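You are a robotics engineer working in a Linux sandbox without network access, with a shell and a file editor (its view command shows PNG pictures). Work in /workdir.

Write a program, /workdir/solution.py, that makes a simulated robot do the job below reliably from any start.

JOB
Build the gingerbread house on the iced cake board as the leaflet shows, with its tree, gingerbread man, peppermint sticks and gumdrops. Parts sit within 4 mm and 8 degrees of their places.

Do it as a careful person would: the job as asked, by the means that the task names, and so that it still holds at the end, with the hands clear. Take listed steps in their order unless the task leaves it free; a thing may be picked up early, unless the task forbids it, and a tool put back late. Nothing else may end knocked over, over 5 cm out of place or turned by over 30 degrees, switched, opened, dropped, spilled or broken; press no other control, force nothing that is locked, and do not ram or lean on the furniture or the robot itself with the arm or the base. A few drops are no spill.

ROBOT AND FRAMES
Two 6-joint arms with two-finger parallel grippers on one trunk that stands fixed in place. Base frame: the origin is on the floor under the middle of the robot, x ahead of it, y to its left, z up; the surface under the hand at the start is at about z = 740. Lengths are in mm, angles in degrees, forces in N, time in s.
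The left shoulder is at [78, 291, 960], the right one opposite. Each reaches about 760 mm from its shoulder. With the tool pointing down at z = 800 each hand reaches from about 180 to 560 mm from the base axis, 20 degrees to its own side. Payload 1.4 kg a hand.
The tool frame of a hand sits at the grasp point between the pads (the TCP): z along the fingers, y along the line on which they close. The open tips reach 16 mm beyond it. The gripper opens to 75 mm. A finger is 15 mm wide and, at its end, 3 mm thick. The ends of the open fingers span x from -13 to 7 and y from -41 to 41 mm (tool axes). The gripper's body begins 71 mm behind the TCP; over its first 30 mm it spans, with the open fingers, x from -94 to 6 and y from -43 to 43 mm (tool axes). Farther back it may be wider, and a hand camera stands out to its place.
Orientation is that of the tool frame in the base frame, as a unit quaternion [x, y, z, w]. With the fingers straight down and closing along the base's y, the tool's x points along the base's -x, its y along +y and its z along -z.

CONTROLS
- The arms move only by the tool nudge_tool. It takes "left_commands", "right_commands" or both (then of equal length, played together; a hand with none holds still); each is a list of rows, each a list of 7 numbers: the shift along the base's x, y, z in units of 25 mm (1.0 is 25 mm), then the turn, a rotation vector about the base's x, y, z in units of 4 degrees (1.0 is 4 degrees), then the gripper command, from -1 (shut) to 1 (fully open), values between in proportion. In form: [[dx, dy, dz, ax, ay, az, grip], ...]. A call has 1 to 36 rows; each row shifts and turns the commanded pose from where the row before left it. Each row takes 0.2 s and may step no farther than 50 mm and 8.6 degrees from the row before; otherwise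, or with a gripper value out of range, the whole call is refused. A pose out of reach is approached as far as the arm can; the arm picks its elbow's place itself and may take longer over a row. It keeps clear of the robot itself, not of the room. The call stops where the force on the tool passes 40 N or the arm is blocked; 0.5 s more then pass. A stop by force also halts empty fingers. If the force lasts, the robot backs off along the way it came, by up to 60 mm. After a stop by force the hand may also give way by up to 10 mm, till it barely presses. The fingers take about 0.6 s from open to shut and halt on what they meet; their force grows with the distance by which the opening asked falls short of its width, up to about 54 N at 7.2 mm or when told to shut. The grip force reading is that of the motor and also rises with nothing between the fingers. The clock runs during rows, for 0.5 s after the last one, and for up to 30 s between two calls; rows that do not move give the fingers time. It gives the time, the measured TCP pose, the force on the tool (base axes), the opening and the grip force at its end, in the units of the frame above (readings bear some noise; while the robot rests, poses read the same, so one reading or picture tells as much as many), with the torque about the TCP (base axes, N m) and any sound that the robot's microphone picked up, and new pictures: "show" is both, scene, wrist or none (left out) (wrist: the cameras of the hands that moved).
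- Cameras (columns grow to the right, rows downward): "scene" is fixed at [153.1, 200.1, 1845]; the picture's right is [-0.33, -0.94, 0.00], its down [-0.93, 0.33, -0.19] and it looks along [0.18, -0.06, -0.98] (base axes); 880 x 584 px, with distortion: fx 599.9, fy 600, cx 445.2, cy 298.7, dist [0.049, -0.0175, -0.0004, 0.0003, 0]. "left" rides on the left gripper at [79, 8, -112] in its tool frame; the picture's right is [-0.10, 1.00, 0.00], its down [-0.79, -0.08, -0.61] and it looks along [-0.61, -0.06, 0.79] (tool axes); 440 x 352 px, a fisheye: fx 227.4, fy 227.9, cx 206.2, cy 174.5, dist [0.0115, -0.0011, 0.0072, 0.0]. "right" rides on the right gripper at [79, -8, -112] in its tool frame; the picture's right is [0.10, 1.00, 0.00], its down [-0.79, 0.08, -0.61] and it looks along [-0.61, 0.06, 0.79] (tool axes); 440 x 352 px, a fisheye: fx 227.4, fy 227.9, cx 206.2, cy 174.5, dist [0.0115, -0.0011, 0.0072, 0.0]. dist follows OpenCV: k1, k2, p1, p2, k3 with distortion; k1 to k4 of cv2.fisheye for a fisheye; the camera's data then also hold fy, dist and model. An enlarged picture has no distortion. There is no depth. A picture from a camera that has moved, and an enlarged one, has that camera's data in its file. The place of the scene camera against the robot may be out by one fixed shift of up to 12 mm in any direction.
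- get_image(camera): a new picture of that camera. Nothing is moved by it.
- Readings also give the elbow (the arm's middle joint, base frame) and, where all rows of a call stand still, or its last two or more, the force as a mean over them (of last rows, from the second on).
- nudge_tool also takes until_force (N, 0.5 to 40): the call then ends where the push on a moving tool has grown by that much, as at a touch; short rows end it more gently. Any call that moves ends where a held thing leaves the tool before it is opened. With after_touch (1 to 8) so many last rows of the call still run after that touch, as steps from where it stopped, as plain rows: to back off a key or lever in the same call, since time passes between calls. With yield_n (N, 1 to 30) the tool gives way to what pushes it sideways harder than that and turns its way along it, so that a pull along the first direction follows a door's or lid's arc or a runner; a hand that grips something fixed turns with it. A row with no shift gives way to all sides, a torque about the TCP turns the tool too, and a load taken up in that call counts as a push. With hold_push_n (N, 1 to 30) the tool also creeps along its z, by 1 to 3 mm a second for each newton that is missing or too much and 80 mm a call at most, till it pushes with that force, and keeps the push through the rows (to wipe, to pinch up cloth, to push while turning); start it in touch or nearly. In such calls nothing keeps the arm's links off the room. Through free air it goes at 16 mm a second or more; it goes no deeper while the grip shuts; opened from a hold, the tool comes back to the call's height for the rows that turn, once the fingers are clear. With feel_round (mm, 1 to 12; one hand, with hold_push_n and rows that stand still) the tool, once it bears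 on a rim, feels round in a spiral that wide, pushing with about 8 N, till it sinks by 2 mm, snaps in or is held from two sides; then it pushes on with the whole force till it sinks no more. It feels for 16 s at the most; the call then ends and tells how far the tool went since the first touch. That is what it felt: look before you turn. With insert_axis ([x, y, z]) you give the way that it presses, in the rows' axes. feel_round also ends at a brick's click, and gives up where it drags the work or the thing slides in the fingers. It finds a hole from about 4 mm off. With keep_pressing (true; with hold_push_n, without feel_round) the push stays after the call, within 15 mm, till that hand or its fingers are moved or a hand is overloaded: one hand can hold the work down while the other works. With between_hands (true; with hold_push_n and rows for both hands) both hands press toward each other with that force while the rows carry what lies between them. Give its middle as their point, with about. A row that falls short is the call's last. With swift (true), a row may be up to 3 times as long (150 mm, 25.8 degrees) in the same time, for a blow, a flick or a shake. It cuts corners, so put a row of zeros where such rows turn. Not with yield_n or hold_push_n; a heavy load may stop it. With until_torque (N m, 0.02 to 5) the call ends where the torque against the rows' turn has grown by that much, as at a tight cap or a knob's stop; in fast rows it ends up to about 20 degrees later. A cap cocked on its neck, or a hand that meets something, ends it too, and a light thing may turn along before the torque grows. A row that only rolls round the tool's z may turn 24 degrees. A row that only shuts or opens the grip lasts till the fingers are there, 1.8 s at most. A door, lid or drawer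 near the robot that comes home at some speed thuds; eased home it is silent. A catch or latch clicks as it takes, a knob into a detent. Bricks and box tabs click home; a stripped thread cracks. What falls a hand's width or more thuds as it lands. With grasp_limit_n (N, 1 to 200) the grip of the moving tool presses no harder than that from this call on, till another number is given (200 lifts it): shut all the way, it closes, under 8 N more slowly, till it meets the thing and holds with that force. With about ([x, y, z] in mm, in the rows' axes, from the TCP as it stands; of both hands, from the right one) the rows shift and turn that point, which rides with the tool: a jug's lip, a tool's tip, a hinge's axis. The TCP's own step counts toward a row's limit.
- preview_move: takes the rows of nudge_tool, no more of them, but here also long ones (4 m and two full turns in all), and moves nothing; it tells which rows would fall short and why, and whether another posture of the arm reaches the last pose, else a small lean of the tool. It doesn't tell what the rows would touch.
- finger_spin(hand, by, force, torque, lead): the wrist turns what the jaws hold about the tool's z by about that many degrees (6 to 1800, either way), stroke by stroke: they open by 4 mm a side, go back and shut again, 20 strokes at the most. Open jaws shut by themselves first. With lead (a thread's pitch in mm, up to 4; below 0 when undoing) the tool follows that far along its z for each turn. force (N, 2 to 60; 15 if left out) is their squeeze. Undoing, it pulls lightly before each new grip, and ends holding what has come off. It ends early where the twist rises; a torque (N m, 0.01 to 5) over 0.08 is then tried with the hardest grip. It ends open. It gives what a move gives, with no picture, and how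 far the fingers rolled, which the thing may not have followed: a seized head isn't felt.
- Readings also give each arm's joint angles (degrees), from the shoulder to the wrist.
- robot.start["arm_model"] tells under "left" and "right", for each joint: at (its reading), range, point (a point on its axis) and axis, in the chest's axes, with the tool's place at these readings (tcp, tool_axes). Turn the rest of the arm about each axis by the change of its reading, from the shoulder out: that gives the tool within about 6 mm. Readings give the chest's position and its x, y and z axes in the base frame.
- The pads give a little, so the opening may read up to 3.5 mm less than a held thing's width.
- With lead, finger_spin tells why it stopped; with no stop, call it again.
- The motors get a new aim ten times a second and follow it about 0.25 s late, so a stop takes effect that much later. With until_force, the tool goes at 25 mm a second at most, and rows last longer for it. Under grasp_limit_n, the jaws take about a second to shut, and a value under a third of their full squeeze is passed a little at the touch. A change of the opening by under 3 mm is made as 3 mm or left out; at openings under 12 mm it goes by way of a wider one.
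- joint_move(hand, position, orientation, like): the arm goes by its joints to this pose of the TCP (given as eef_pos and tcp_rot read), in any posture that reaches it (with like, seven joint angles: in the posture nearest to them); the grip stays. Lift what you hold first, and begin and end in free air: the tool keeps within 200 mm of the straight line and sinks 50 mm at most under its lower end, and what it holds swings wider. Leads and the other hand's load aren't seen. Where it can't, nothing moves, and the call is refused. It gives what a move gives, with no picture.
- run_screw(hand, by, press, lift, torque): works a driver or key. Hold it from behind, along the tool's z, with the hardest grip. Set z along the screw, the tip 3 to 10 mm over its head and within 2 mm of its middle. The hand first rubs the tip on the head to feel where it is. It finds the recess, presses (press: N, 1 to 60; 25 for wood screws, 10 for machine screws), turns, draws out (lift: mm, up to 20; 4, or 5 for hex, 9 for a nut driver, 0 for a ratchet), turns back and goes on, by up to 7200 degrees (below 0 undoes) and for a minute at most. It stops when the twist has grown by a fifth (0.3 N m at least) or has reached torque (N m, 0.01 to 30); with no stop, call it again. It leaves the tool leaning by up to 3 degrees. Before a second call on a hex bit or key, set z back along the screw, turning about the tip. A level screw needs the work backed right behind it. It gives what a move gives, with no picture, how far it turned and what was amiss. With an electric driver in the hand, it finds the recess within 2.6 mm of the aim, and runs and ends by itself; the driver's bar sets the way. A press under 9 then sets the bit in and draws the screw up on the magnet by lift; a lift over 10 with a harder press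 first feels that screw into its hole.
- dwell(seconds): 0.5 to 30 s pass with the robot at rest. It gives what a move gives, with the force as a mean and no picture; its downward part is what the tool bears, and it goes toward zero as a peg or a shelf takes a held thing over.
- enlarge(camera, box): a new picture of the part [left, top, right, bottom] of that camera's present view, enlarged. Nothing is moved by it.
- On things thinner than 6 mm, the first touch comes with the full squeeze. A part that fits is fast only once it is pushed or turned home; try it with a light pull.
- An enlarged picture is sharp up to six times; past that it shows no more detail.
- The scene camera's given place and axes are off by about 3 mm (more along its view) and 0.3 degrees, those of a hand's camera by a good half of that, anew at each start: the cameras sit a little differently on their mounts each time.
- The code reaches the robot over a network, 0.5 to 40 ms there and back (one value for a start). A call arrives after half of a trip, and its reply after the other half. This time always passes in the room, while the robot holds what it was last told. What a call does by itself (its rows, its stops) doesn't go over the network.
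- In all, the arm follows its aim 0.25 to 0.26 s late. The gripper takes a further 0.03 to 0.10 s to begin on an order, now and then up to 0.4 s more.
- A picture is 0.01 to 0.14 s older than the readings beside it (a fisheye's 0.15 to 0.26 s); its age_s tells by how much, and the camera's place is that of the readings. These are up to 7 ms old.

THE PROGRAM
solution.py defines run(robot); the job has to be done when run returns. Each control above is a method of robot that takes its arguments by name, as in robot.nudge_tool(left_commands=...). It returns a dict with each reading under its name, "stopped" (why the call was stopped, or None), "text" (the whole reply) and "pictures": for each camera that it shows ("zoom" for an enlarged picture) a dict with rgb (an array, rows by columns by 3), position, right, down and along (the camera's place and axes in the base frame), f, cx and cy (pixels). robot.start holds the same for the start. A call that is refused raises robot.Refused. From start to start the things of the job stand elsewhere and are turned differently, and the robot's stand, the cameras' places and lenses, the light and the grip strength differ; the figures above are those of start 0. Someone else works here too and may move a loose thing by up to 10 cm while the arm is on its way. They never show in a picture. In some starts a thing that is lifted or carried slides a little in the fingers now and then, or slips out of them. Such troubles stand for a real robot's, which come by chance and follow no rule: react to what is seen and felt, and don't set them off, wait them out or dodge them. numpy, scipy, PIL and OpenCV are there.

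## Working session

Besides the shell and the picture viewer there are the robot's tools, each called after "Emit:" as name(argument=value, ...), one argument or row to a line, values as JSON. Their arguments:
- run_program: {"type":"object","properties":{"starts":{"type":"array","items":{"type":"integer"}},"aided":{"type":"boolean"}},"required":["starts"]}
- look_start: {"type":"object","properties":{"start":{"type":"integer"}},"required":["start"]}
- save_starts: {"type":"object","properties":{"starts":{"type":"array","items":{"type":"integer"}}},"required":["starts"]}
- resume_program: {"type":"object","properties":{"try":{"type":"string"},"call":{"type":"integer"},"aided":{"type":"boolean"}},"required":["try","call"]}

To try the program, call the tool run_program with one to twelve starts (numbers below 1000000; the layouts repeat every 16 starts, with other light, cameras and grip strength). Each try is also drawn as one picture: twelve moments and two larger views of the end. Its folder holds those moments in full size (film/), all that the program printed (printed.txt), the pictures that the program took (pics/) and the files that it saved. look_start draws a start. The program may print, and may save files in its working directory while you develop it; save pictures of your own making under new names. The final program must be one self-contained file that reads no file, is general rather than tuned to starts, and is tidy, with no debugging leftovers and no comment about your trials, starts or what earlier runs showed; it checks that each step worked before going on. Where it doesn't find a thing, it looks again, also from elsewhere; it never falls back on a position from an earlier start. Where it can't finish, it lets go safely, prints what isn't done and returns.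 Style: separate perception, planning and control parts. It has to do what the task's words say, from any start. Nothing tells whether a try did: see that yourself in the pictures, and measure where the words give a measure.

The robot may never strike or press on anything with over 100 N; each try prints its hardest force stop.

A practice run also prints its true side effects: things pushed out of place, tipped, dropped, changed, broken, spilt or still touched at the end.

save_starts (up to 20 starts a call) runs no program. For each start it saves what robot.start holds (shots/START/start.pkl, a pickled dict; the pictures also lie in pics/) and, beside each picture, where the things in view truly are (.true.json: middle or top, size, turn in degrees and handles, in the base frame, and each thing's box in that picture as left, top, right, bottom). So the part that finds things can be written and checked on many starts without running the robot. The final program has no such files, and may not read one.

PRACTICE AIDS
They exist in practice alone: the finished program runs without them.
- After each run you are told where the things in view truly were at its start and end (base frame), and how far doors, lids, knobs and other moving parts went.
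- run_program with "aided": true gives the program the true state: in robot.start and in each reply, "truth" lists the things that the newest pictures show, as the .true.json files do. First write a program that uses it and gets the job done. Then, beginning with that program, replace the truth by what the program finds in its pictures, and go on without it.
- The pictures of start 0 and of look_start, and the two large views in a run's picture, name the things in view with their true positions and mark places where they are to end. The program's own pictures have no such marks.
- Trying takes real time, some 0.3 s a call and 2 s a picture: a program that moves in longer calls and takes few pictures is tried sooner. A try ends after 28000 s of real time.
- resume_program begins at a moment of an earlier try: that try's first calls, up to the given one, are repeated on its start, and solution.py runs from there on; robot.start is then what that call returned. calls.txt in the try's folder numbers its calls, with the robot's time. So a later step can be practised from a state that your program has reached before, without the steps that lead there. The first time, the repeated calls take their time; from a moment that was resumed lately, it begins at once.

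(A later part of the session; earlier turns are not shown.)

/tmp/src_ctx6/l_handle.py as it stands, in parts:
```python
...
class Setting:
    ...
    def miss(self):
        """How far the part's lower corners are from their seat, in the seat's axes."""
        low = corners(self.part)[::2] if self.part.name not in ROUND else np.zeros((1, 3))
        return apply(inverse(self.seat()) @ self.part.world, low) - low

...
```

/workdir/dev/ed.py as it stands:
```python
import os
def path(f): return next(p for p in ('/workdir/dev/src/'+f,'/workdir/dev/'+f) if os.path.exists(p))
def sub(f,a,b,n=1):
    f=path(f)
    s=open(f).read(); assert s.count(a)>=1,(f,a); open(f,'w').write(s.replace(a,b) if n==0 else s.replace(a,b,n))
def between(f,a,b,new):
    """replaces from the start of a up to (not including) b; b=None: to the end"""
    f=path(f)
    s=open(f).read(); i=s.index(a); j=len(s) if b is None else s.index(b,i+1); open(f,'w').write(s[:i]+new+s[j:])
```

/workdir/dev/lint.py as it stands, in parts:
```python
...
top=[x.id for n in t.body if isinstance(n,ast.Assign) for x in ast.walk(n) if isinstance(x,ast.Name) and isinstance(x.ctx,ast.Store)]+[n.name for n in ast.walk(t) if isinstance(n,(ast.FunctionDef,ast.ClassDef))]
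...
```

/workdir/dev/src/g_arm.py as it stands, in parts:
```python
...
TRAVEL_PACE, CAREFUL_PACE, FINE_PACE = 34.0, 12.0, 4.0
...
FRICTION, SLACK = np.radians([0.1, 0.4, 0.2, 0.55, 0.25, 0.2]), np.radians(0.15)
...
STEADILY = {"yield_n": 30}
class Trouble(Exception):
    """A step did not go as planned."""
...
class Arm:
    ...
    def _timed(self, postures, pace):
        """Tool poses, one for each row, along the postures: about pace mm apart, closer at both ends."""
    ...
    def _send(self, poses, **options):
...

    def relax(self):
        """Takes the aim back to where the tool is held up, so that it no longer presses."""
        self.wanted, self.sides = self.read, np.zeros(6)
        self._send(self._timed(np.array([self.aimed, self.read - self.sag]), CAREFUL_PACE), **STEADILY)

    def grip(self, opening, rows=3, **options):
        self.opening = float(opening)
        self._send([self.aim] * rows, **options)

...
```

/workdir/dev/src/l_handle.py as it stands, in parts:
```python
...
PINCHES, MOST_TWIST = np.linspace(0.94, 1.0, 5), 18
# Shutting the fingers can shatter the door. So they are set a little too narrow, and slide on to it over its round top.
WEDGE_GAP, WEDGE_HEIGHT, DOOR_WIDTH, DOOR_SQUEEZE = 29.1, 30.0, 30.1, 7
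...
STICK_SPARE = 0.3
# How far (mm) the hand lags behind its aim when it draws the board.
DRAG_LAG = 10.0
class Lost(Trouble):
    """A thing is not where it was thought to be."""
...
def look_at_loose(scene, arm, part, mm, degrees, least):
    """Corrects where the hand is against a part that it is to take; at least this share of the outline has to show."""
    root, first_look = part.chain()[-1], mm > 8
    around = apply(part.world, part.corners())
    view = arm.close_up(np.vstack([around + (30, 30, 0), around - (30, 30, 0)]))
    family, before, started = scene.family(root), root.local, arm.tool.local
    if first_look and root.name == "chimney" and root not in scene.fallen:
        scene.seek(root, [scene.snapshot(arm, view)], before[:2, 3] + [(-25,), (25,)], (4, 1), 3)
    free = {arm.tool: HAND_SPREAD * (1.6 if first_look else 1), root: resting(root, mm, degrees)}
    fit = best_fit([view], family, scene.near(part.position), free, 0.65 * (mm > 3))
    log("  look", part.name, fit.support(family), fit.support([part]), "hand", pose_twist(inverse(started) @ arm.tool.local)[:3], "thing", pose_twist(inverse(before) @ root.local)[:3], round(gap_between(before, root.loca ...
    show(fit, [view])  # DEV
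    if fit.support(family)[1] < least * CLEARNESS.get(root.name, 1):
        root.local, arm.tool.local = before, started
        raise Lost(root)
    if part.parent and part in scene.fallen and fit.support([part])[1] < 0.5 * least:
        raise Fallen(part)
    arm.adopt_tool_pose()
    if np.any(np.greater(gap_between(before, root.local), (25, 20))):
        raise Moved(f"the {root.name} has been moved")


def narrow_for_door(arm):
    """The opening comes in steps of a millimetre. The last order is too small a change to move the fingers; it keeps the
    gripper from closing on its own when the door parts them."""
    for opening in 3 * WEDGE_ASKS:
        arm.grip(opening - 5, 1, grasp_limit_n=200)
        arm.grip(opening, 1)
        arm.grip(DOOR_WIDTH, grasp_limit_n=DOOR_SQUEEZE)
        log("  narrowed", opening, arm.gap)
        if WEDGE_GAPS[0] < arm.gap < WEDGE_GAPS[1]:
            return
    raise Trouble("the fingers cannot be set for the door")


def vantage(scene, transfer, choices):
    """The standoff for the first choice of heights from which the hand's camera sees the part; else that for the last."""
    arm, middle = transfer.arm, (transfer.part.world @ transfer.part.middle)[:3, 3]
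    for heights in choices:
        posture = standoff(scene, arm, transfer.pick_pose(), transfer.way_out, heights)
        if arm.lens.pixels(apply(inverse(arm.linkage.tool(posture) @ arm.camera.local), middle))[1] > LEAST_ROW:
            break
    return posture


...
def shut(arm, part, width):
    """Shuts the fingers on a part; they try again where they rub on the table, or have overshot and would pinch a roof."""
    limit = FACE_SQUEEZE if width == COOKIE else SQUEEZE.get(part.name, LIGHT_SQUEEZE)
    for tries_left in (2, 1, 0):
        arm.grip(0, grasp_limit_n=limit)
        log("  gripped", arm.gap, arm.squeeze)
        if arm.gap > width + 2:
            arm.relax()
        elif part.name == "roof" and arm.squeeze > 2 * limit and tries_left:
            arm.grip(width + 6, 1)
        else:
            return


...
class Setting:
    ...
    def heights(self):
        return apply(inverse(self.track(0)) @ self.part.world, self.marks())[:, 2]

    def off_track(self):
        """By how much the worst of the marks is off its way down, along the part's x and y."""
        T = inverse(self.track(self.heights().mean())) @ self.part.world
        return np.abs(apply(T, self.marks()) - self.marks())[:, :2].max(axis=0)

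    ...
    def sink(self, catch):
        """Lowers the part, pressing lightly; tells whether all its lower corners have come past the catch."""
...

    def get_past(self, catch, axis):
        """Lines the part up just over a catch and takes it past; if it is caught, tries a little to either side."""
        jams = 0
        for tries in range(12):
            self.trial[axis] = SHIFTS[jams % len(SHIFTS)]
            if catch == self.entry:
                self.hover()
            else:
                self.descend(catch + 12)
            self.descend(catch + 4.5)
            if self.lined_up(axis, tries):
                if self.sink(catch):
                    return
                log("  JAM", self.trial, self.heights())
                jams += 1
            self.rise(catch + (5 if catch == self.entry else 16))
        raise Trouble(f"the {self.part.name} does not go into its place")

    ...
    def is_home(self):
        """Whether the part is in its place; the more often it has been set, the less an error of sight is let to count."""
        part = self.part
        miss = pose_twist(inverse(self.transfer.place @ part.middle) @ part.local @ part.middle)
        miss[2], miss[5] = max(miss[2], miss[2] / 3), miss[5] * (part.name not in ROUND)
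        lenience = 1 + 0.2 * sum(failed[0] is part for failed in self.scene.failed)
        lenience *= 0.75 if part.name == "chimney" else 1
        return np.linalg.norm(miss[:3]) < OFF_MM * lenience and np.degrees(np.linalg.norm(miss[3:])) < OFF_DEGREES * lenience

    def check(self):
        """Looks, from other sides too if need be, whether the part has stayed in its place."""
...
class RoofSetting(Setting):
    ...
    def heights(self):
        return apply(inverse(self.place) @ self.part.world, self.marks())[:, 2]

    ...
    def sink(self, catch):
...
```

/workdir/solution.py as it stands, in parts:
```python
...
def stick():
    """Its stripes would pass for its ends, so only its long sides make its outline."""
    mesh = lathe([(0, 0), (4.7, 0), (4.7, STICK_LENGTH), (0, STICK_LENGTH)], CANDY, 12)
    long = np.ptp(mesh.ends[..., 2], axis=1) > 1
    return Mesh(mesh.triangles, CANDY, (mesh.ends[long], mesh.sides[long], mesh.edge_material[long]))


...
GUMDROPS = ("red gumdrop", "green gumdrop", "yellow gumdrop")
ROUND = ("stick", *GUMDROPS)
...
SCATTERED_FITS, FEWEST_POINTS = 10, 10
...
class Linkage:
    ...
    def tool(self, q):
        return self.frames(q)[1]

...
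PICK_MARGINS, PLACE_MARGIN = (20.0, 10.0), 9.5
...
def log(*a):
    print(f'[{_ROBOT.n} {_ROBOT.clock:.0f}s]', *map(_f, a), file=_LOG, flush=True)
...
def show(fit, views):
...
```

```bash
cd /workdir/dev && sed -n 290,304p src/l_handle.py && cat src/m_job.py && cat src/b_kit.py | sed -n 95,172p && grep -n "def support" -A22 src/d_vision.py && grep -n "outlines" src/*.py
```

```text
        return np.zeros((1, 3)) if self.part.name in ROUND else self.part.corners()[::2]

    def heights(self):
        return apply(inverse(self.track(0)) @ self.part.world, self.marks())[:, 2]

    def off_track(self):
        """By how much the worst of the marks is off its way down, along the part's x and y."""
        T = inverse(self.track(self.heights().mean())) @ self.part.world
        return np.abs(apply(T, self.marks()) - self.marks())[:, :2].max(axis=0)

    def look(self, mm, degrees, pinched=False):
        """Finds how the part is in the hand and over the site; gives the share of it that shows."""
        if not holds(self.arm, self.transfer):
            raise Fallen(self.part)
        fit = look_at_site(self.scene, self.site, self.eyes, self.part, spread_in_hand(self.arm, mm, degrees), self.bases, pinched)
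from l_handle import *

# ======================================================================================
# The job: step by step, with other tries where a step fails
# ======================================================================================


def back_off(arm):
    """Lifts a hand straight up, as far as it readily goes."""
    postures = np.array(arm.line(shift(z=60) @ arm.tool.world))
    reached = np.cumprod(within_limits(arm, postures, 0.2)) > 0
    if reached.any():
        arm.follow((postures[reached], CAREFUL_PACE))


def free_hand(scene, transfer):
    """After a failed try: a held part is put back or down, and the hand is opened and lifted. Tells whether it lost one."""
    arm = transfer.arm
    for way in ways_back(scene, transfer) if holds(arm, transfer) else ():
        with suppress(Trouble):
            set_down(scene, way)
            return False
        if not holds(arm, transfer):
            break
    if holds(arm, transfer):
        with suppress(Trouble):
            travel_to_any(scene, arm, low_over_table(scene, transfer))
    slipped = bool(arm.held)
    if slipped:
        let_go(scene, arm, scene.ground)
    opening = max(transfer.grasp.width + transfer.margin, arm.gap)
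    for move in (arm.relax, lambda: arm.grip(opening), lambda: back_off(arm)):
        with suppress(Trouble):
            move()
    return slipped


def find_fallen(scene, part, seats=()):
    """A part that slips out just over a seat drops into it; else it is sought on the table and the board."""
    scene.fallen.add(part)
    for seat in filter(None, seats):
        site = seat.step.site or scene.board
        if site is not scene.ground and gap_between(part.world, site.world @ seat.place)[0] < seat.step.entry + 5:
            part.parent, part.local = site, seat.place
            return
    part.parent, part.local = None, shift(*part.position[:2], TABLE_Z - 200)
    if part.name in COOKIES:
        raise Trouble(f"the {part.name} has fallen flat")
    search(scene, part)


def attempt(scene, transfer, action):
    """Tells whether the action worked; if not, it leaves things ready for another try."""
    try:
        action()
        return True
    except Trouble as trouble:
        log("TROUBLE", type(trouble).__name__, trouble)
        at_fault = not isinstance(trouble, (Lost, Moved))
        if free_hand(scene, transfer):
            at_fault = False
            find_fallen(scene, transfer.part, (transfer.back, transfer))
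        elif isinstance(trouble, Fallen):
            find_fallen(scene, transfer.part)
        elif isinstance(trouble, Lost):
            before = trouble.thing.local
            search(scene, trouble.thing)
            at_fault = gap_between(before, trouble.thing.local)[0] < 20
        if at_fault:
            scene.failed.add((transfer.part, transfer.arm, transfer.grasp))
        scene.note_far_edge()
        return False


def bring_board_near(scene, groups):
    """Draws the board to where the job is easier, in several goes if need be."""
    goal = None
    for _ in range(4):
        if scene.places: return  # DEV
        transfer = plan_board_shift(scene, groups) if goal is None else plan_rest_of_shift(scene, goal)
        if not transfer:
            return
        if attempt(scene, transfer, lambda: take_hold(scene, transfer, 0.5)):
            goal = scene.board.world @ transfer.place if goal is None else goal
            attempt(scene, transfer, lambda: draw_board(scene, transfer, goal))


def build(scene, steps):
    """Does one of the steps, and gives it."""
    for least in (0.5, 0.5, 0.5, 0.45, 0.4, 0.35, 0.3):
        plan = plan_group(scene, steps)
        if not plan:
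            raise Trouble(f"the {steps[0].name} is out of reach")
        transfer = plan[0]
        log("PLAN", transfer.part.name, transfer.arm.hand, round(transfer.cost, 1), transfer.lean, transfer.margin, transfer.grasp.local[:3, 2:].T, "RELAY" * (transfer.last is not transfer))
        if attempt(scene, transfer, lambda: (pick(scene, transfer, least), set_down(scene, transfer))) and transfer.step in steps:
            return transfer.step
    raise Trouble(f"the {steps[0].name} does not stay in its place")


def build_all(scene, groups):
    """Takes the steps that are done out of their groups; a step is left out if one that it builds on is."""
    missing = set()
    for steps in groups:
        try:
            while steps and missing.isdisjoint(steps[0].bases):
                steps.remove(build(scene, steps))
        except Trouble as trouble:
            log("GIVEN UP", trouble)
            print("Giving up a step:", trouble)
        missing.update(step.name for step in steps)


def run(robot):
    scene, groups = Scene([Arm(robot, hand) for hand in ("left", "right")]), leaflet()
    try:
        survey(scene)
        groups = leaflet()  # DEV
        bring_board_near(scene, groups)
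        build_all(scene, groups)
    except Trouble as trouble:
        log("STOPPED", trouble)
        print("Stopping:", trouble)
    for arm in scene.arms:
        with suppress(Trouble):
            travel(scene, arm, PARKED)
    undone = [step.name for steps in groups for step in steps]
    log("DONE", undone, true_all(scene))
    print("Not done: " + ", ".join(undone) if undone else "The house is built.")
def rack(half_width):
    rails = [block((3.6 - half_width, y + s - 3.5, RACK_FLOOR), (half_width - 3.6, y + s + 3.5, 17), TEAL)
             for y in RACK_SLOTS for s in (-7.4, 7.4)]
    return joined([block((-half_width, -95.9, 0), (half_width, 95.9, RACK_FLOOR), TEAL), *rails])


def make_shapes():
    """Every shape stands on its own z = 0; flat cookies lie in their x and z."""
    tree = [(26.6, 0), (26.6, 10.5), (30.7, 10.5), (16.6, 36.7), (23.6, 36.7), (12.6, 60.7), (17.6, 60.7), (9.3, 82)]
    halves = {
        "wall": [(62, 0), (62, 62), (53.5, 62), (52.4, 59.5), (52.4, 30.5), (44, 30.5), (44, 59.5), (42.9, 62)],
        "window gable": gable_half(),
        "doorway gable": arc(0, 35.8, 15.7, 75, 0, 6) + [(15.7, 0)] + gable_half(),
        "door": [(14.9, 0)] + arc(0, 35.1, 14.9, 0, 90, 5),
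        "man": [(0, 16), (1.2, 0), (17.3, 0), (10, 24.4), (10, 27.8)] + arc(17.3, 33.2, 5.4, -90, 90, 5)
        + arc(0, 49.5, 10.1, -50, 90, 6),
        "lower tree half": tree + [(5.5, 82), (4.2, 79.1), (4.2, 40.7)],
        "upper tree half": [(4.2, 42.4), (4.2, 2.9), (5.5, 0)] + tree}
    shapes = {name: plate(mirrored(half), COOKIE, BROWN) for name, half in halves.items()}
    shapes["roof"], shapes["stick"] = roof(), stick()
    shapes["chimney"] = plate(mirrored([(0, 11.8), (15.7, 0), (15.7, 43)]), 26.4, BROWN) \
        + block((-18, -15, 43), (18, 15, 47), SNOW)
    shapes["stick holder"] = block((-40, -20, 0), (40, 20, 16), WOOD)
    shapes.update({"red gumdrop": dome(RED), "green gumdrop": dome(GREEN), "yellow gumdrop": dome(YELLOW),
                   "wide rack": rack(69.8), "narrow rack": rack(35.7), "board": joined(board_pieces()),
                   "icing": joined(board_pieces()[:-1])})
    return shapes


SHAPES = make_shapes()
COOKIES = ("wall", "window gable", "doorway gable", "door", "man", "lower tree half", "upper tree half")
GUMDROPS = ("red gumdrop", "green gumdrop", "yellow gumdrop")
ROUND = ("stick", *GUMDROPS)


def tipped(name, axis, degrees):
    """The pose of a shape that has tipped over and lies with its middle over the origin."""
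    points = apply(turn(axis, degrees), SHAPES[name].triangles.reshape(-1, 3))
    low, high = points.min(axis=0), points.max(axis=0)
    return shift(*(-(low + high)[:2] / 2), -low[2]) @ turn(axis, degrees)


# How the parts that can be taken up again after a fall may lie.
LYING = {"chimney": [tipped("chimney", Y, 87), tipped("chimney", X, 87.6)], "stick": [tipped("stick", Y, 90)],
         **{name: [tipped(name, Y, 94)] for name in GUMDROPS}}


class Step:
    """One part to set, with its equivalent poses on the board, or on another site.

    The catches are the heights at which it can be caught on the way down, each with the axis (0 for its x, 1 for its y)
    along which it has little play there. The bases are the parts that it fits into. It may be let go once it is seen
    no higher over its seat than the drop.
    """

    def __init__(self, name, place, catches=((BEAD_HEIGHT, 1),), bases=(), drop=2.5, site=None):
        self.name, self.catches, self.entry, self.bases, self.drop, self.site = name, catches, catches[0][0], bases, drop, site
        any_way_round = name in ROUND or (site and site.name == "table")
        self.places = [place @ turn(Z, yaw) for yaw in range(0, 360, 20 if any_way_round else 360 if name == "board" else 180)]


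def leaflet():
    """The steps in their order; those of one group may be done in any order."""
    house, slope = shift(*HOUSE), np.degrees(np.arctan2(*((GABLE_EAVES - GABLE_PEAK) * (1, -1))[::-1]))
    ridge, gables = house @ shift(z=GABLE_PEAK[1]), ("window gable", "doorway gable")
    return [[Step("wall", house @ shift(x=s * WALL_SPACING / 2) @ turn(Z, 90)) for s in (-1, 1)],
            [Step("door", shift(*DOOR_PLACE) @ turn(Z, 90))],
            *([Step(name, house @ shift(y=s * GABLE_SPACING / 2), ((62, 1), (30.5, 0)), ("wall",))]
              for name, s in zip(gables, (1, -1))),
            [Step("roof", ridge @ turn(Z, yaw) @ turn(Y, slope) @ shift(x=42.55), ((TAB_HEIGHT + SLANT_DROP, 1),), gables)
             for yaw in (0, 180)],
            [Step("lower tree half", shift(*TREE_PLACE))],
            [Step("chimney", ridge @ shift(z=COOKIE / np.cos(np.radians(slope)) - 11.8), ((9, 0),), ("roof",))],
            [Step("man", shift(*MAN_PLACE))],
            [Step("upper tree half", shift(*TREE_PLACE) @ turn(Z, 90), ((82, 1), (40.7, 0)), ("lower tree half",))],
            *([Step(name + " gumdrop", shift(*RINGS[colour]), ((3.5, 0),), drop=5.5)]
              for name, colour in (("yellow", YELLOW), ("green", GREEN), ("red", RED))),
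            [Step("stick", shift(*place), ((12.2, 0),), drop=4.0) for place in SOCKETS]]
252:    def support(self, bodies, camera=None):
253-        """How many outline points of the bodies lie on an edge, and their share of all their points."""
254-        chosen = [o for o in self.outlines if o.body in bodies and camera in (None, o.view.camera)]
255-        good = sum(int(np.sum((o.weight > 0.3) & (np.abs(o.misses()) < 1.8))) for o in chosen)
256-        return good, good / max(sum(len(o.points) for o in chosen), FEWEST_POINTS)
257-
258-    def closeness(self, body):
259-        """From 0 to 1: how closely a body's outline follows the edges."""
260-        merits = [o.weight / (1 + o.misses() ** 2) for o in self.outlines if o.body is body]
261-        return float(np.mean(np.concatenate(merits))) if merits else 0.0
262-
263-
264-def best_fit(views, watched, others, free, enough=0.0):
265-    """The fit that the views support best, of several; more are tried while too little of the first watched body shows."""
266-    start, results = [b.local for b in free], []
267-    for reaches, scatter in [(NARROW, None), (WIDE, None), *[(WIDE, np.random.default_rng(0))] * SCATTERED_FITS]:
268-        for body, local in zip(free, start):
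269-            body.local = local
270-        fit = Fit(views, watched, others, free, reaches, scatter)
271-        good, share = fit.support(watched)
272-        results.append((good * share, fit.support(watched[:1])[1], fit, [b.local for b in free]))
273-        _, share, fit, poses = max(results, key=lambda result: result[0])
274-        if len(results) > 1 and share >= enough:
src/a_geometry.py:3:The hands' cameras find the things by fitting outlines of their known shapes, and the same fits correct where the soft
src/d_vision.py:4:# Perception: pictures, and fitting the outlines of known shapes to them
src/d_vision.py:212:    """Adjusts the poses of the free bodies till the outlines of the watched ones match the views.
src/d_vision.py:229:            self.outlines = [Outline(v, b, sights[v.camera], reach) for v in views for b in watched]
src/d_vision.py:230:            self.outlines = [o for o in self.outlines if len(o.points)]
src/d_vision.py:231:            for outline in self.outlines:
src/d_vision.py:239:        for outline in self.outlines:
src/d_vision.py:254:        chosen = [o for o in self.outlines if o.body in bodies and camera in (None, o.view.camera)]
src/d_vision.py:260:        merits = [o.weight / (1 + o.misses() ** 2) for o in self.outlines if o.body is body]
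```

```bash
cd /workdir/dev && cat src/j_plan.py && cat build.py
```

```text
from i_space import *

# ======================================================================================
# Planning: which hand takes a part, and how
# ======================================================================================

DOWN = turn(Y, 180)
PAD_DEPTH = 7.0
# Where the middle of the pads may lie on a part: (x, z) in its frame, and the same mirrored.
GRIP_SPOTS = {"wall": [(0, 42), (20, 42), (0, 51)], "window gable": [(0, 84), (24, 70)], "doorway gable": [(0, 82), (24, 68)],
              "door": [], "man": [(0, 34), (0, 44)], "lower tree half": [(0, 31), (12, 43), (11, 63)],
              "upper tree half": [(14, 43), (18, 41), (13, 64)], "roof": [(0, 16)], "chimney": [(0, 39)], "stick": [(0, 48)],
              **dict.fromkeys(GUMDROPS, [(0, 13.5)])}
# Grips from edge to edge: their height and span. The thin door breaks if it is taken by its faces.
EDGE_GRIPS = {"door": (32, 29.8), "lower tree half": (61.5, 35.2), "upper tree half": (61.5, 35.2)}
# How far over its axis a lying part is taken, so that the fingertips have room.
LYING_LIFT = {"stick": 5.0, "chimney": 0.0, **dict.fromkeys(GUMDROPS, 3.0)}
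LIFT_OUT = 32.0
# By how much the fingers are opened beyond a part's width.
PICK_MARGINS, PLACE_MARGIN = (20.0, 10.0), 9.5
LEAST_CLEARANCE = 1.0
# A transfer that costs more than this is at the edge of the arm's range; one that cannot be made counts as so much.
STRAINED, IMPOSSIBLE, RELAY = 5.6, 40.0, 1.0
# How hard each joint's limit is on the arm, and how fast that fades; a nearly straight arm sways.
STRAIN_AT_LIMIT, EASY_ROOM = (2, 2, 4, 2, 2, 2), np.radians([8, 8, 14, 2, 8, 8])
# The ways in which the board may be drawn into better reach: x, y and turn.
BOARD_SHIFTS = [(*(42 * turn(Z, way)[:2, 0]), yaw) for way in (180, 155, 205, 120, 240) for yaw in (0, 12, -12, 24, -24)]


class Grasp:
    """The tool's pose in a part's frame, with the width between the fingers and how awkward it is."""

    def __init__(self, x, z, yaw, tilt, width, cost=0.0):
        self.local = shift(x, 0, z) @ turn(Z, yaw) @ turn(Y, tilt) @ DOWN @ shift(z=-PAD_DEPTH)
        self.width, self.cost = width, cost + (tilt / 35) ** 2 + (x / 30) ** 2


@lru_cache(maxsize=None)
def grasps(name, lying=False):
    tilts = range(-60, 61, 5)
    if name == "board":
        return [Grasp(HOUSE[0] + WALL_SPACING / 2, 9.5, yaw, tilt, 21) for yaw, tilt in product((90, 270), tilts)]
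    spots = sorted({(side * x, z) for x, z in GRIP_SPOTS[name] for side in (1, -1)})
    if lying:
        spots = [(-LYING_LIFT[name], z) for _, z in spots]
    if name in COOKIES:
        widths = {0: COOKIE, 180: COOKIE}
    elif name == "chimney":
        widths = {0: 30, 90: 36, 180: 30, 270: 36}
    else:
        widths = dict.fromkeys(range(0, 360, 180 if lying else 15), 10 if name == "stick" else 19.5)
    # A roof that is pinched along the ridge has its slots too close together.
    costs = {yaw: 2 * np.cos(np.radians(yaw)) ** 2 * (name == "roof") for yaw in widths}
    found = [Grasp(x, z, yaw, tilt, widths[yaw], costs[yaw]) for (x, z), yaw, tilt in product(spots, widths, tilts)]
    if name in EDGE_GRIPS:
        found += [Grasp(0, EDGE_GRIPS[name][0], yaw, tilt, EDGE_GRIPS[name][1], 2.5) for yaw, tilt in product((90, 270), tilts)]
    points = surface(SHAPES[name], 4.0)[0]
    return [g for g in found if apply(inverse(g.local), points)[:, 2].min() > -54]


def strain(arm, poses):
    """How hard tool poses are on an arm: small well inside its range, infinite outside."""
    postures = arm.linkage.posture(poses)
    low, high = arm.limits.T
    room = np.minimum(postures - low, high - postures) - LIMIT_MARGIN
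    with np.errstate(invalid="ignore", over="ignore"):
        return np.where(np.all(room > 0, axis=-1), np.exp(-room / EASY_ROOM) @ STRAIN_AT_LIMIT, np.inf)


def raised(T, heights, direction):
    """One or many poses, moved by each of the heights; the heights run along a new first axis."""
    moved = np.array([T] * len(heights))
    moved[..., :3, 3] += np.multiply.outer(heights, np.broadcast_to(direction, T[..., :3, 3].shape))
    return moved


def way_out(part, T):
    """The direction in which the tool, at one or many poses, lifts a part; a gumdrop may stand close under the mount."""
    if part.parent:
        return part.upright
    return -T[..., :3, 2] if part.name in GUMDROPS and not part.lies else Z


class Transfer:
    """A way to move one part: the arm, the grasp, the part's lean as it is taken, and its place on the step's site."""

    def __init__(self, part, step, arm, grasp, lean, place, cost=0.0):
        self.part, self.step, self.arm, self.grasp, self.lean, self.place, self.cost = part, step, arm, grasp, lean, place, cost
        self.margin, self.last, self.back = PICK_MARGINS[0], self, None

    def pick_pose(self, height=0.0):
        T = self.part.world @ turn(X, self.lean) @ self.grasp.local
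        return shift(*(height * way_out(self.part, T))) @ T

    @property
    def way_out(self):
        return way_out(self.part, self.pick_pose())


def reachable_transfers(arms, part, step, site):
    """All transfers that the arms can reach with the step's site at that pose, the easiest first."""
    options = grasps(part.name, part.lies)
    G, own = np.array([g.local for g in options]), np.array([g.cost for g in options])
    leans = (0, -3, 3, -6, 6, -9, 9, -11, 11) if part.name in COOKIES else (0,)
    found, poses = [], [part.world @ turn(X, lean) @ G for lean in leans]
    for arm in arms:
        picks = np.array([strain(arm, raised(T, (0, LIFT_OUT), way_out(part, T))).max(axis=0) + (lean / 6) ** 2
                          for lean, T in zip(leans, poses)])
        for place in step.places:
            T = site @ place
            costs = own + picks.min(axis=0) + strain(arm, raised(T @ G, (0, step.entry + 14), T[:3, 2])).max(axis=0)
            found += [Transfer(part, step, arm, options[i], leans[picks[:, i].argmin()], place, costs[i]) for i in np.nonzero(costs < 99)[0]]
    return sorted(found, key=lambda transfer: transfer.cost)


def hidden_share(scene, transfer):
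    """How much of a part is hidden from the camera of the hand that comes for it: by the mount, or by the chimney's cap."""
    part = transfer.part
    eyes = (raised(transfer.pick_pose(), (0, 45, 100), transfer.way_out) @ transfer.arm.camera.local)[:, None, :3, 3]
    rays = np.linspace(eyes, apply(part.world, part.corners()), 30)
    aslant = np.degrees(np.arccos(unit(eyes - apply(part.world, part.corners()[-1] * Z)) @ part.upright))
    capped = np.clip((22 - aslant) / 10, 0, 1).max() * (part.name == "chimney")
    return max(np.mean(off_mount(apply(inverse(scene.mount.world), rays)).min(axis=0) < 4), 0.6 * capped)


def plan_transfer(scene, part, step):
    """The transfer that is easiest on the arm and leaves the hand most room; None if there is none."""
    spaces = {arm: Space(scene, arm, without=[part], other_postures=[]) for arm in scene.arms}

    def crowding(arm, poses, gap):
        room = spaces[arm].clearance(arm.linkage.posture(poses), gap).min()
        return 4 * np.exp(-(room - LEAST_CLEARANCE) / 3) if room > LEAST_CLEARANCE else np.inf

    picks, best, tried, site = {}, None, 0, (step.site or scene.board).world
    for transfer in reachable_transfers(scene.arms, part, step, site):
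        if best and (transfer.cost > best.cost or tried > 150):
            break
        arm, grasp, T = transfer.arm, transfer.grasp, site @ transfer.place
        if (part, arm, grasp) in scene.failed:
            continue
        if (arm, grasp) not in picks:
            way, unseen = raised(transfer.pick_pose(), (3, 18, LIFT_OUT), transfer.way_out), 8 * hidden_share(scene, transfer)
            picks[arm, grasp] = min((crowding(arm, way, grasp.width + margin) + 1.5 * i + unseen, margin)
                                    for i, margin in enumerate(PICK_MARGINS))
        cost, transfer.margin = picks[arm, grasp]
        if np.isfinite(cost):
            transfer.cost += cost + crowding(arm, raised(T @ grasp.local, (3, 15, 35), T[:3, 2]), grasp.width + PLACE_MARGIN)
            tried += 1
            if transfer.cost < (best.cost if best else np.inf):
                best = transfer
    return best


def parking(scene, part, site, place):
    """The step of putting a part down in a rack or holder, or on the table."""
    if site in (None, scene.ground):
        return Step(part.name, place, ((5, 0),), drop=7.0, site=scene.ground)
    return Step(part.name, place, ((9, 1) if part.name in COOKIES else (12, 0),), site=site)


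def table_places(scene, part):
    """Steps that put a part down at clear spots of the table, those nearest to the robot's middle first."""
    others, spots = Space(scene, scene.arms[0], without=[part]).tree, []
    radius = max(np.linalg.norm(SHAPES[part.name].triangles[..., :2], axis=-1).max() + 15, 50)
    for spot in sorted(product(range(250, 451, 20), range(-420, 421, 20)), key=np.linalg.norm):
        apart = all(np.linalg.norm(np.subtract(spot, other)) > 90 for other in spots)
        if apart and scene.on_table(spot) and others.query((*spot, TABLE_Z))[0] > radius:
            spots.append(spot)
    return [parking(scene, part, None, shift(*spot, TABLE_Z)) for spot in spots[:8]]


def free_places(scene, part):
    """Where a part can be put down, to be taken up again in another way."""
    if part.name in STANDING:
        return table_places(scene, part)[:4]
    racks = dict.fromkeys([part.parent, *scene.named("wide rack")] if part.name in COOKIES else [])
    slots = [(rack, slot) for rack in racks for _, slot in PACKED.get(rack.name, ())]
    return [parking(scene, part, rack, slot) for rack, slot in slots
            if all(b.parent is not rack or gap_between(b.local, slot)[0] > 20 for b in scene.things)]


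def ways_back(scene, transfer):
    """Transfers for a held part that does not go into its place: back to where it was, or else on to the table."""
    part, arm, grasp = transfer.part, transfer.arm, transfer.grasp
    space = Space(scene, arm, other_postures=[])

    def tool_for(way):
        return way.step.site.world @ way.place @ inverse(part.local)

    def has_room(way):
        postures = arm.linkage.posture(raised(tool_for(way), (3, 25), Z))
        return within_limits(arm, postures, 0.3).all() and space.clearance(postures, grasp.width + PLACE_MARGIN).min() > -2

    ways = [Transfer(part, stop, arm, grasp, 0, place) for stop in table_places(scene, part) for place in stop.places]
    ways.sort(key=lambda way: strain(arm, tool_for(way)))
    return list(filter(has_room, [transfer.back, *ways] if transfer.back else ways))[:4]


def low_over_table(scene, transfer):
    """Postures that hold a part just over a clear spot of the table, however it hangs in the fingers."""
    arm, space, load = transfer.arm, Space(scene, transfer.arm, other_postures=[]), load_of(transfer.arm)
    poses = [place @ transfer.grasp.local for stop in table_places(scene, transfer.part) for place in stop.places]
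    postures = (arm.linkage.posture(shift(z=TABLE_Z + 6 - apply(T, load)[:, 2].min()) @ T) for T in poses)
    return (q for q in postures if within_limits(arm, q) and space.clearance(q, arm.gap, load)[0] > 3)


def plan_part(scene, part, step):
    """The best transfer of a part to its place, or else to where it can be taken up again and then brought there."""
    best = plan_transfer(scene, part, step)
    for stop in free_places(scene, part) if not best or best.cost > STRAINED + RELAY else ():
        first = plan_transfer(scene, part, stop)
        if first:
            with scene.supposing(part, stop.site, first.place):
                first.last = plan_transfer(scene, part, step)
            first.cost = max(first.cost, first.last.cost, STRAINED - RELAY) + RELAY if first.last else np.inf
            best = first if first.cost < (best.cost if best else np.inf) else best
    return best


def plan_group(scene, steps, taken=()):
    """Transfers for as many of the steps as can be done, in the best order and with the best choice of parts."""
    plans = [[]]
    for step in steps:
        for part in scene.loose(step.name):
            first = None if part in taken else plan_part(scene, part, step)
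            if first:
                with scene.supposing(part, scene.board, first.last.place):
                    plans.append([first, *plan_group(scene, [s for s in steps if s is not step], (*taken, part))])
    return min(plans, key=lambda plan: (-len(plan), sum(transfer.cost for transfer in plan)))


def rehearse(scene, groups, most=np.inf):
    """How far the transfers of the whole job go beyond what is easy on the arms; it gives up beyond most."""
    excess = 0.0
    with ExitStack() as supposed:
        for steps in groups:
            plan = plan_group(scene, steps)
            excess += sum(max(transfer.cost - STRAINED + 1, 0) ** 2 for transfer in plan) + IMPOSSIBLE * (len(steps) - len(plan))
            if excess > most:
                break
            for transfer in plan:
                supposed.enter_context(scene.supposing(transfer.part, scene.board, transfer.last.place))
    return excess


def plan_board_shift(scene, groups):
    """A transfer that draws the board a little way to where the job is easier; None if it stands well enough."""
    board, best, least = scene.board, None, rehearse(scene, groups) - 5
    others = np.vstack([apply(b.world, surface(b.mesh, 4.0)[0]) for b in scene.things if b is not board])
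    log("rehearsed", least + 5)
    for x, y, yaw in BOARD_SHIFTS:
        place = inverse(board.world) @ shift(x, y) @ board.world @ turn(Z, yaw)
        passed = np.vstack([apply(inverse(board.world @ blend(np.eye(4), place, share)), others) for share in (0.3, 0.6, 1)])
        clear = np.all(np.any(np.abs(passed[:, :2]) > BOARD_HALF - 2, axis=1))
        transfer = plan_transfer(scene, board, Step("board", place)) if least > 0 and clear else None
        if transfer:
            with scene.supposing(board, None, board.world @ place):
                excess = rehearse(scene, groups, least)
            log("  shifted", x, y, yaw, transfer.cost, excess)
            if excess < least:
                best, least = transfer, excess - 2
    return best


def plan_rest_of_shift(scene, goal):
    """A transfer that draws the board on to a goal; None if it is nearly there, or if someone has taken it far away."""
    mm, degrees = gap_between(scene.board.world, goal)
    if (mm > 16 or degrees > 9) and mm < 50:
        return plan_transfer(scene, scene.board, Step("board", inverse(scene.board.world) @ goal))
    return None
"""build.py [final | extra.py]: joins src/*.py into /workdir/solution.py"""
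import sys,glob,re
arg=sys.argv[1] if len(sys.argv)>1 else ''
parts=[]
for f in sorted(glob.glob('/workdir/dev/src/?_*.py')):
    s=open(f).read(); s=re.sub(r'^from [a-z]_\w+ import \*\n+','',s,flags=re.M); parts.append(s.strip('\n'))
s='\n\n\n'.join(parts)+'\n'
if arg=='final':
    s=re.sub(r'^\s*log\(.*\n','',s,flags=re.M); s=re.sub(r'^.*# DEV\n','',s,flags=re.M)
else:
    if arg: s+='\n\n'+open(arg).read()
    s+=open('/workdir/dev/recorder.py').read()
open('/workdir/solution.py','w').write(s); compile(s,'solution.py','exec'); print(len(s.splitlines()),'lines')
```

```bash
cd /workdir/dev && grep -n "WEDGE" bak/src_ctx17/l_handle.py; grep -n "FEWEST_POINTS =\|FEWEST_POINTS,\|^STANDING\|STANDING =" src/*.py; cat > /tmp/e1.py <<'EOF'
import sys; sys.path.insert(0,'/workdir/dev')
from ed import *
F='l_handle.py'
between(F,'# Shutting the fingers can shatter','# How far (mm) the hand lags','''# The opening comes in steps of about a millimetre; so much more than a wanted one is asked for, till one is near enough.
ASKS = 0, -0.3, 0.3, -0.6, 0.6
# Shutting the fingers can shatter the door. So they are set a little too narrow, and slide on to it over its round top.
WEDGE_GAP, WEDGE_HEIGHT, DOOR_WIDTH, DOOR_SQUEEZE = 29.1, 30.0, 30.1, 7
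WEDGE_SPANS = (28.65, 29.55), (28.55, 29.8), (28.4, 29.9)
# The fingers shut in steps; from this much beyond a whole number of centimetres, the last step ends lightly on a stick.
STICK_SPARE = 0.3
# The share of its lead that the hand keeps as it lets go, so that it does not lift a part off a narrow seat again.
KEPT_LEAD = {"chimney": 0.5, **dict.fromkeys(ROUND, 1.0)}
# A gumdrop that is this far (mm) aside may rest on the rim of its ring: in the hand, and once it has been let go.
ON_RIM, PERCHED = 1.8, 2.4
''')
between(F,'def narrow_for_door','def vantage','''def ask_opening(arm, opening):
    """Only a change of several millimetres is made as it is asked."""
    arm.grip(opening - 5, 1, grasp_limit_n=200)
    arm.grip(opening, 1)


def narrow_for_door(arm):
    """The last order is too small a change to move the fingers; it keeps them from closing when the door parts them."""
    for (least, most), extra in product(WEDGE_SPANS, ASKS):
        ask_opening(arm, WEDGE_GAP + extra)
        arm.grip(DOOR_WIDTH, grasp_limit_n=DOOR_SQUEEZE)
        log("  narrowed", WEDGE_GAP + extra, arm.gap)
        if least < arm.gap < most:
            return
    raise Trouble("the fingers cannot be set for the door")


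def open_for_stick(arm):
    wanted = arm.opening + STICK_SPARE
    for extra in ASKS:
        ask_opening(arm, wanted + extra)
        log("  opened", wanted + extra, arm.gap)
        if -1.0 < arm.gap - wanted < 0.4:
            return


''')
sub(F,'''        narrow_for_door(arm)
    height''','''        narrow_for_door(arm)
    elif part.name == "stick":
        open_for_stick(arm)
    height''')
sub(F,'''        root.local, arm.tool.local = before, started
        raise Lost(root)
''','''        root.local, arm.tool.local = before, started
        if first_look or not fit.is_blind():
            raise Lost(root)
''')
sub('d_vision.py','''    def closeness(self, body):''','''    def is_blind(self):
        """Whether next to nothing of the watched bodies is expected to show."""
        return sum(len(o.points) for o in self.outlines) < FEWEST_POINTS / 2

    def closeness(self, body):''')
sub(F,'''    def get_past(self, catch, axis):
        """Lines''','''    def on_rim(self, tries):
        in_ring = self.part.name in GUMDROPS and not self.transfer.step.site
        return in_ring and self.heights().max() > 3 and np.linalg.norm(self.off_track()) > ON_RIM + 0.1 * tries

    def get_past(self, catch, axis):
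        """Lines''')
sub(F,'''                if self.sink(catch):
                    return
                log("  JAM", self.trial''','''                if self.sink(catch) and not self.on_rim(tries):
                    return
                log("  JAM", self.trial''')
sub(F,'''        arm.relax()
        arm.grip(width + PLACE_MARGIN - 3.3, 2)''','''        arm.relax(KEPT_LEAD.get(part.name, 0.0))
        arm.grip(width + PLACE_MARGIN - 3.3, 2)''')
sub(F,'''        lenience *= 0.75 if part.name == "chimney" else 1
''','''        lenience *= 0.75 if part.name == "chimney" else 1
        if part.name in GUMDROPS and miss[2] > PERCHED / 2 and np.linalg.norm(miss[:2]) > PERCHED * lenience:
            return False
''')
between('g_arm.py','    def relax(self):','    def grip(','''    def relax(self, lead=0.0):
        """Takes the aim back to where the tool is held up, so that it no longer presses; it keeps that share of its lead."""
        self.wanted, self.sides = self.read, lead * self.sides
        aims = np.array([self.aimed, self.read - self.sag + FRICTION * self.sides])
        self._send(self._timed(aims, CAREFUL_PACE), **STEADILY)

''')
EOF
./py /tmp/e1.py && ./py build.py final && ./py lint.py x; awk 'length>130{print FILENAME": "FNR": "$0}' ../solution.py
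```

```text
24:WEDGE_GAPS, WEDGE_ASKS, WEDGE_HEIGHT = (28.65, 29.55), (29.1, 28.8, 29.4, 28.5, 29.7), 30.0
98:    for opening in 3 * WEDGE_ASKS:
103:        if WEDGE_GAPS[0] < arm.gap < WEDGE_GAPS[1]:
130:    height = hover_height(scene, arm, transfer.pick_pose(), transfer.way_out, WEDGE_HEIGHT if part.name == "door" else 10)
src/d_vision.py:9:SCATTERED_FITS, FEWEST_POINTS = 10, 10
src/h_scene.py:14:STANDING = {"board": (360, 4), "wide rack": (360, 6), "narrow rack": (360, 6), "roof": (180, 6), "chimney": (180, 15),
src/h_scene.py:16:STANDING_DOUBTS = {"wide rack": (0, 180), "narrow rack": (0, 180)}
2718 lines
undefined []
unused ['run']
long lines [569, 1170, 1287, 1310, 1517, 1672, 2169, 2326, 2509, 2537]
../solution.py: 569:         keep = free & np.where(own == PIPING, (within == BROWN) & (beyond == BROWN), within == own) & TRACKED[own] & (beyond != UNSURE)
../solution.py: 1170:           "narrow rack": zip(("door", "man", "lower tree half", "upper tree half"), (shift(0, y, RACK_FLOOR) for y in RACK_SLOTS)),
../solution.py: 1287:         field = ColourField(snapshots, area, joined([b.mesh.moved(rest @ inverse(thing.world) @ b.world) for b in self.family(thing)]))
../solution.py: 1310:             part.local = best @ part.middle @ twist_pose(scatter.normal(0, spread * np.repeat((6, 0.4), 3))) @ inverse(part.middle)
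../solution.py: 1517:     return [q for q in postures if all(np.linalg.norm((arm.linkage.tool(q) @ arm.camera.local)[:3, 3] - eye) > 100 for eye in eyes)]
../solution.py: 1672:             found += [Transfer(part, step, arm, options[i], leans[picks[:, i].argmin()], place, costs[i]) for i in np.nonzero(costs < 99)[0]]
../solution.py: 2169:         if abs(miss[1]) < 2 + 0.4 * tries and np.linalg.norm(miss[:3]) < 4 + tries and np.linalg.norm(miss[3:]) < 0.04 + 0.01 * tries:
../solution.py: 2326:         fit = look_at_site(self.scene, self.site, self.eyes, self.part, spread_in_hand(self.arm, mm, degrees), self.bases, pinched)
../solution.py: 2509:                 draw_out(self.arm, self.up, *np.maximum(self.entry - self.heights().min() + np.array([4, 20]), 5), self.part.local[:3, 3])
../solution.py: 2537:         gates = ROOF_SLOTS - self.marks() + [self.astray(gable) + SHIFTS[jams % len(SHIFTS)] * Y for gable, jams in zip(self.bases, self.jams)]
```

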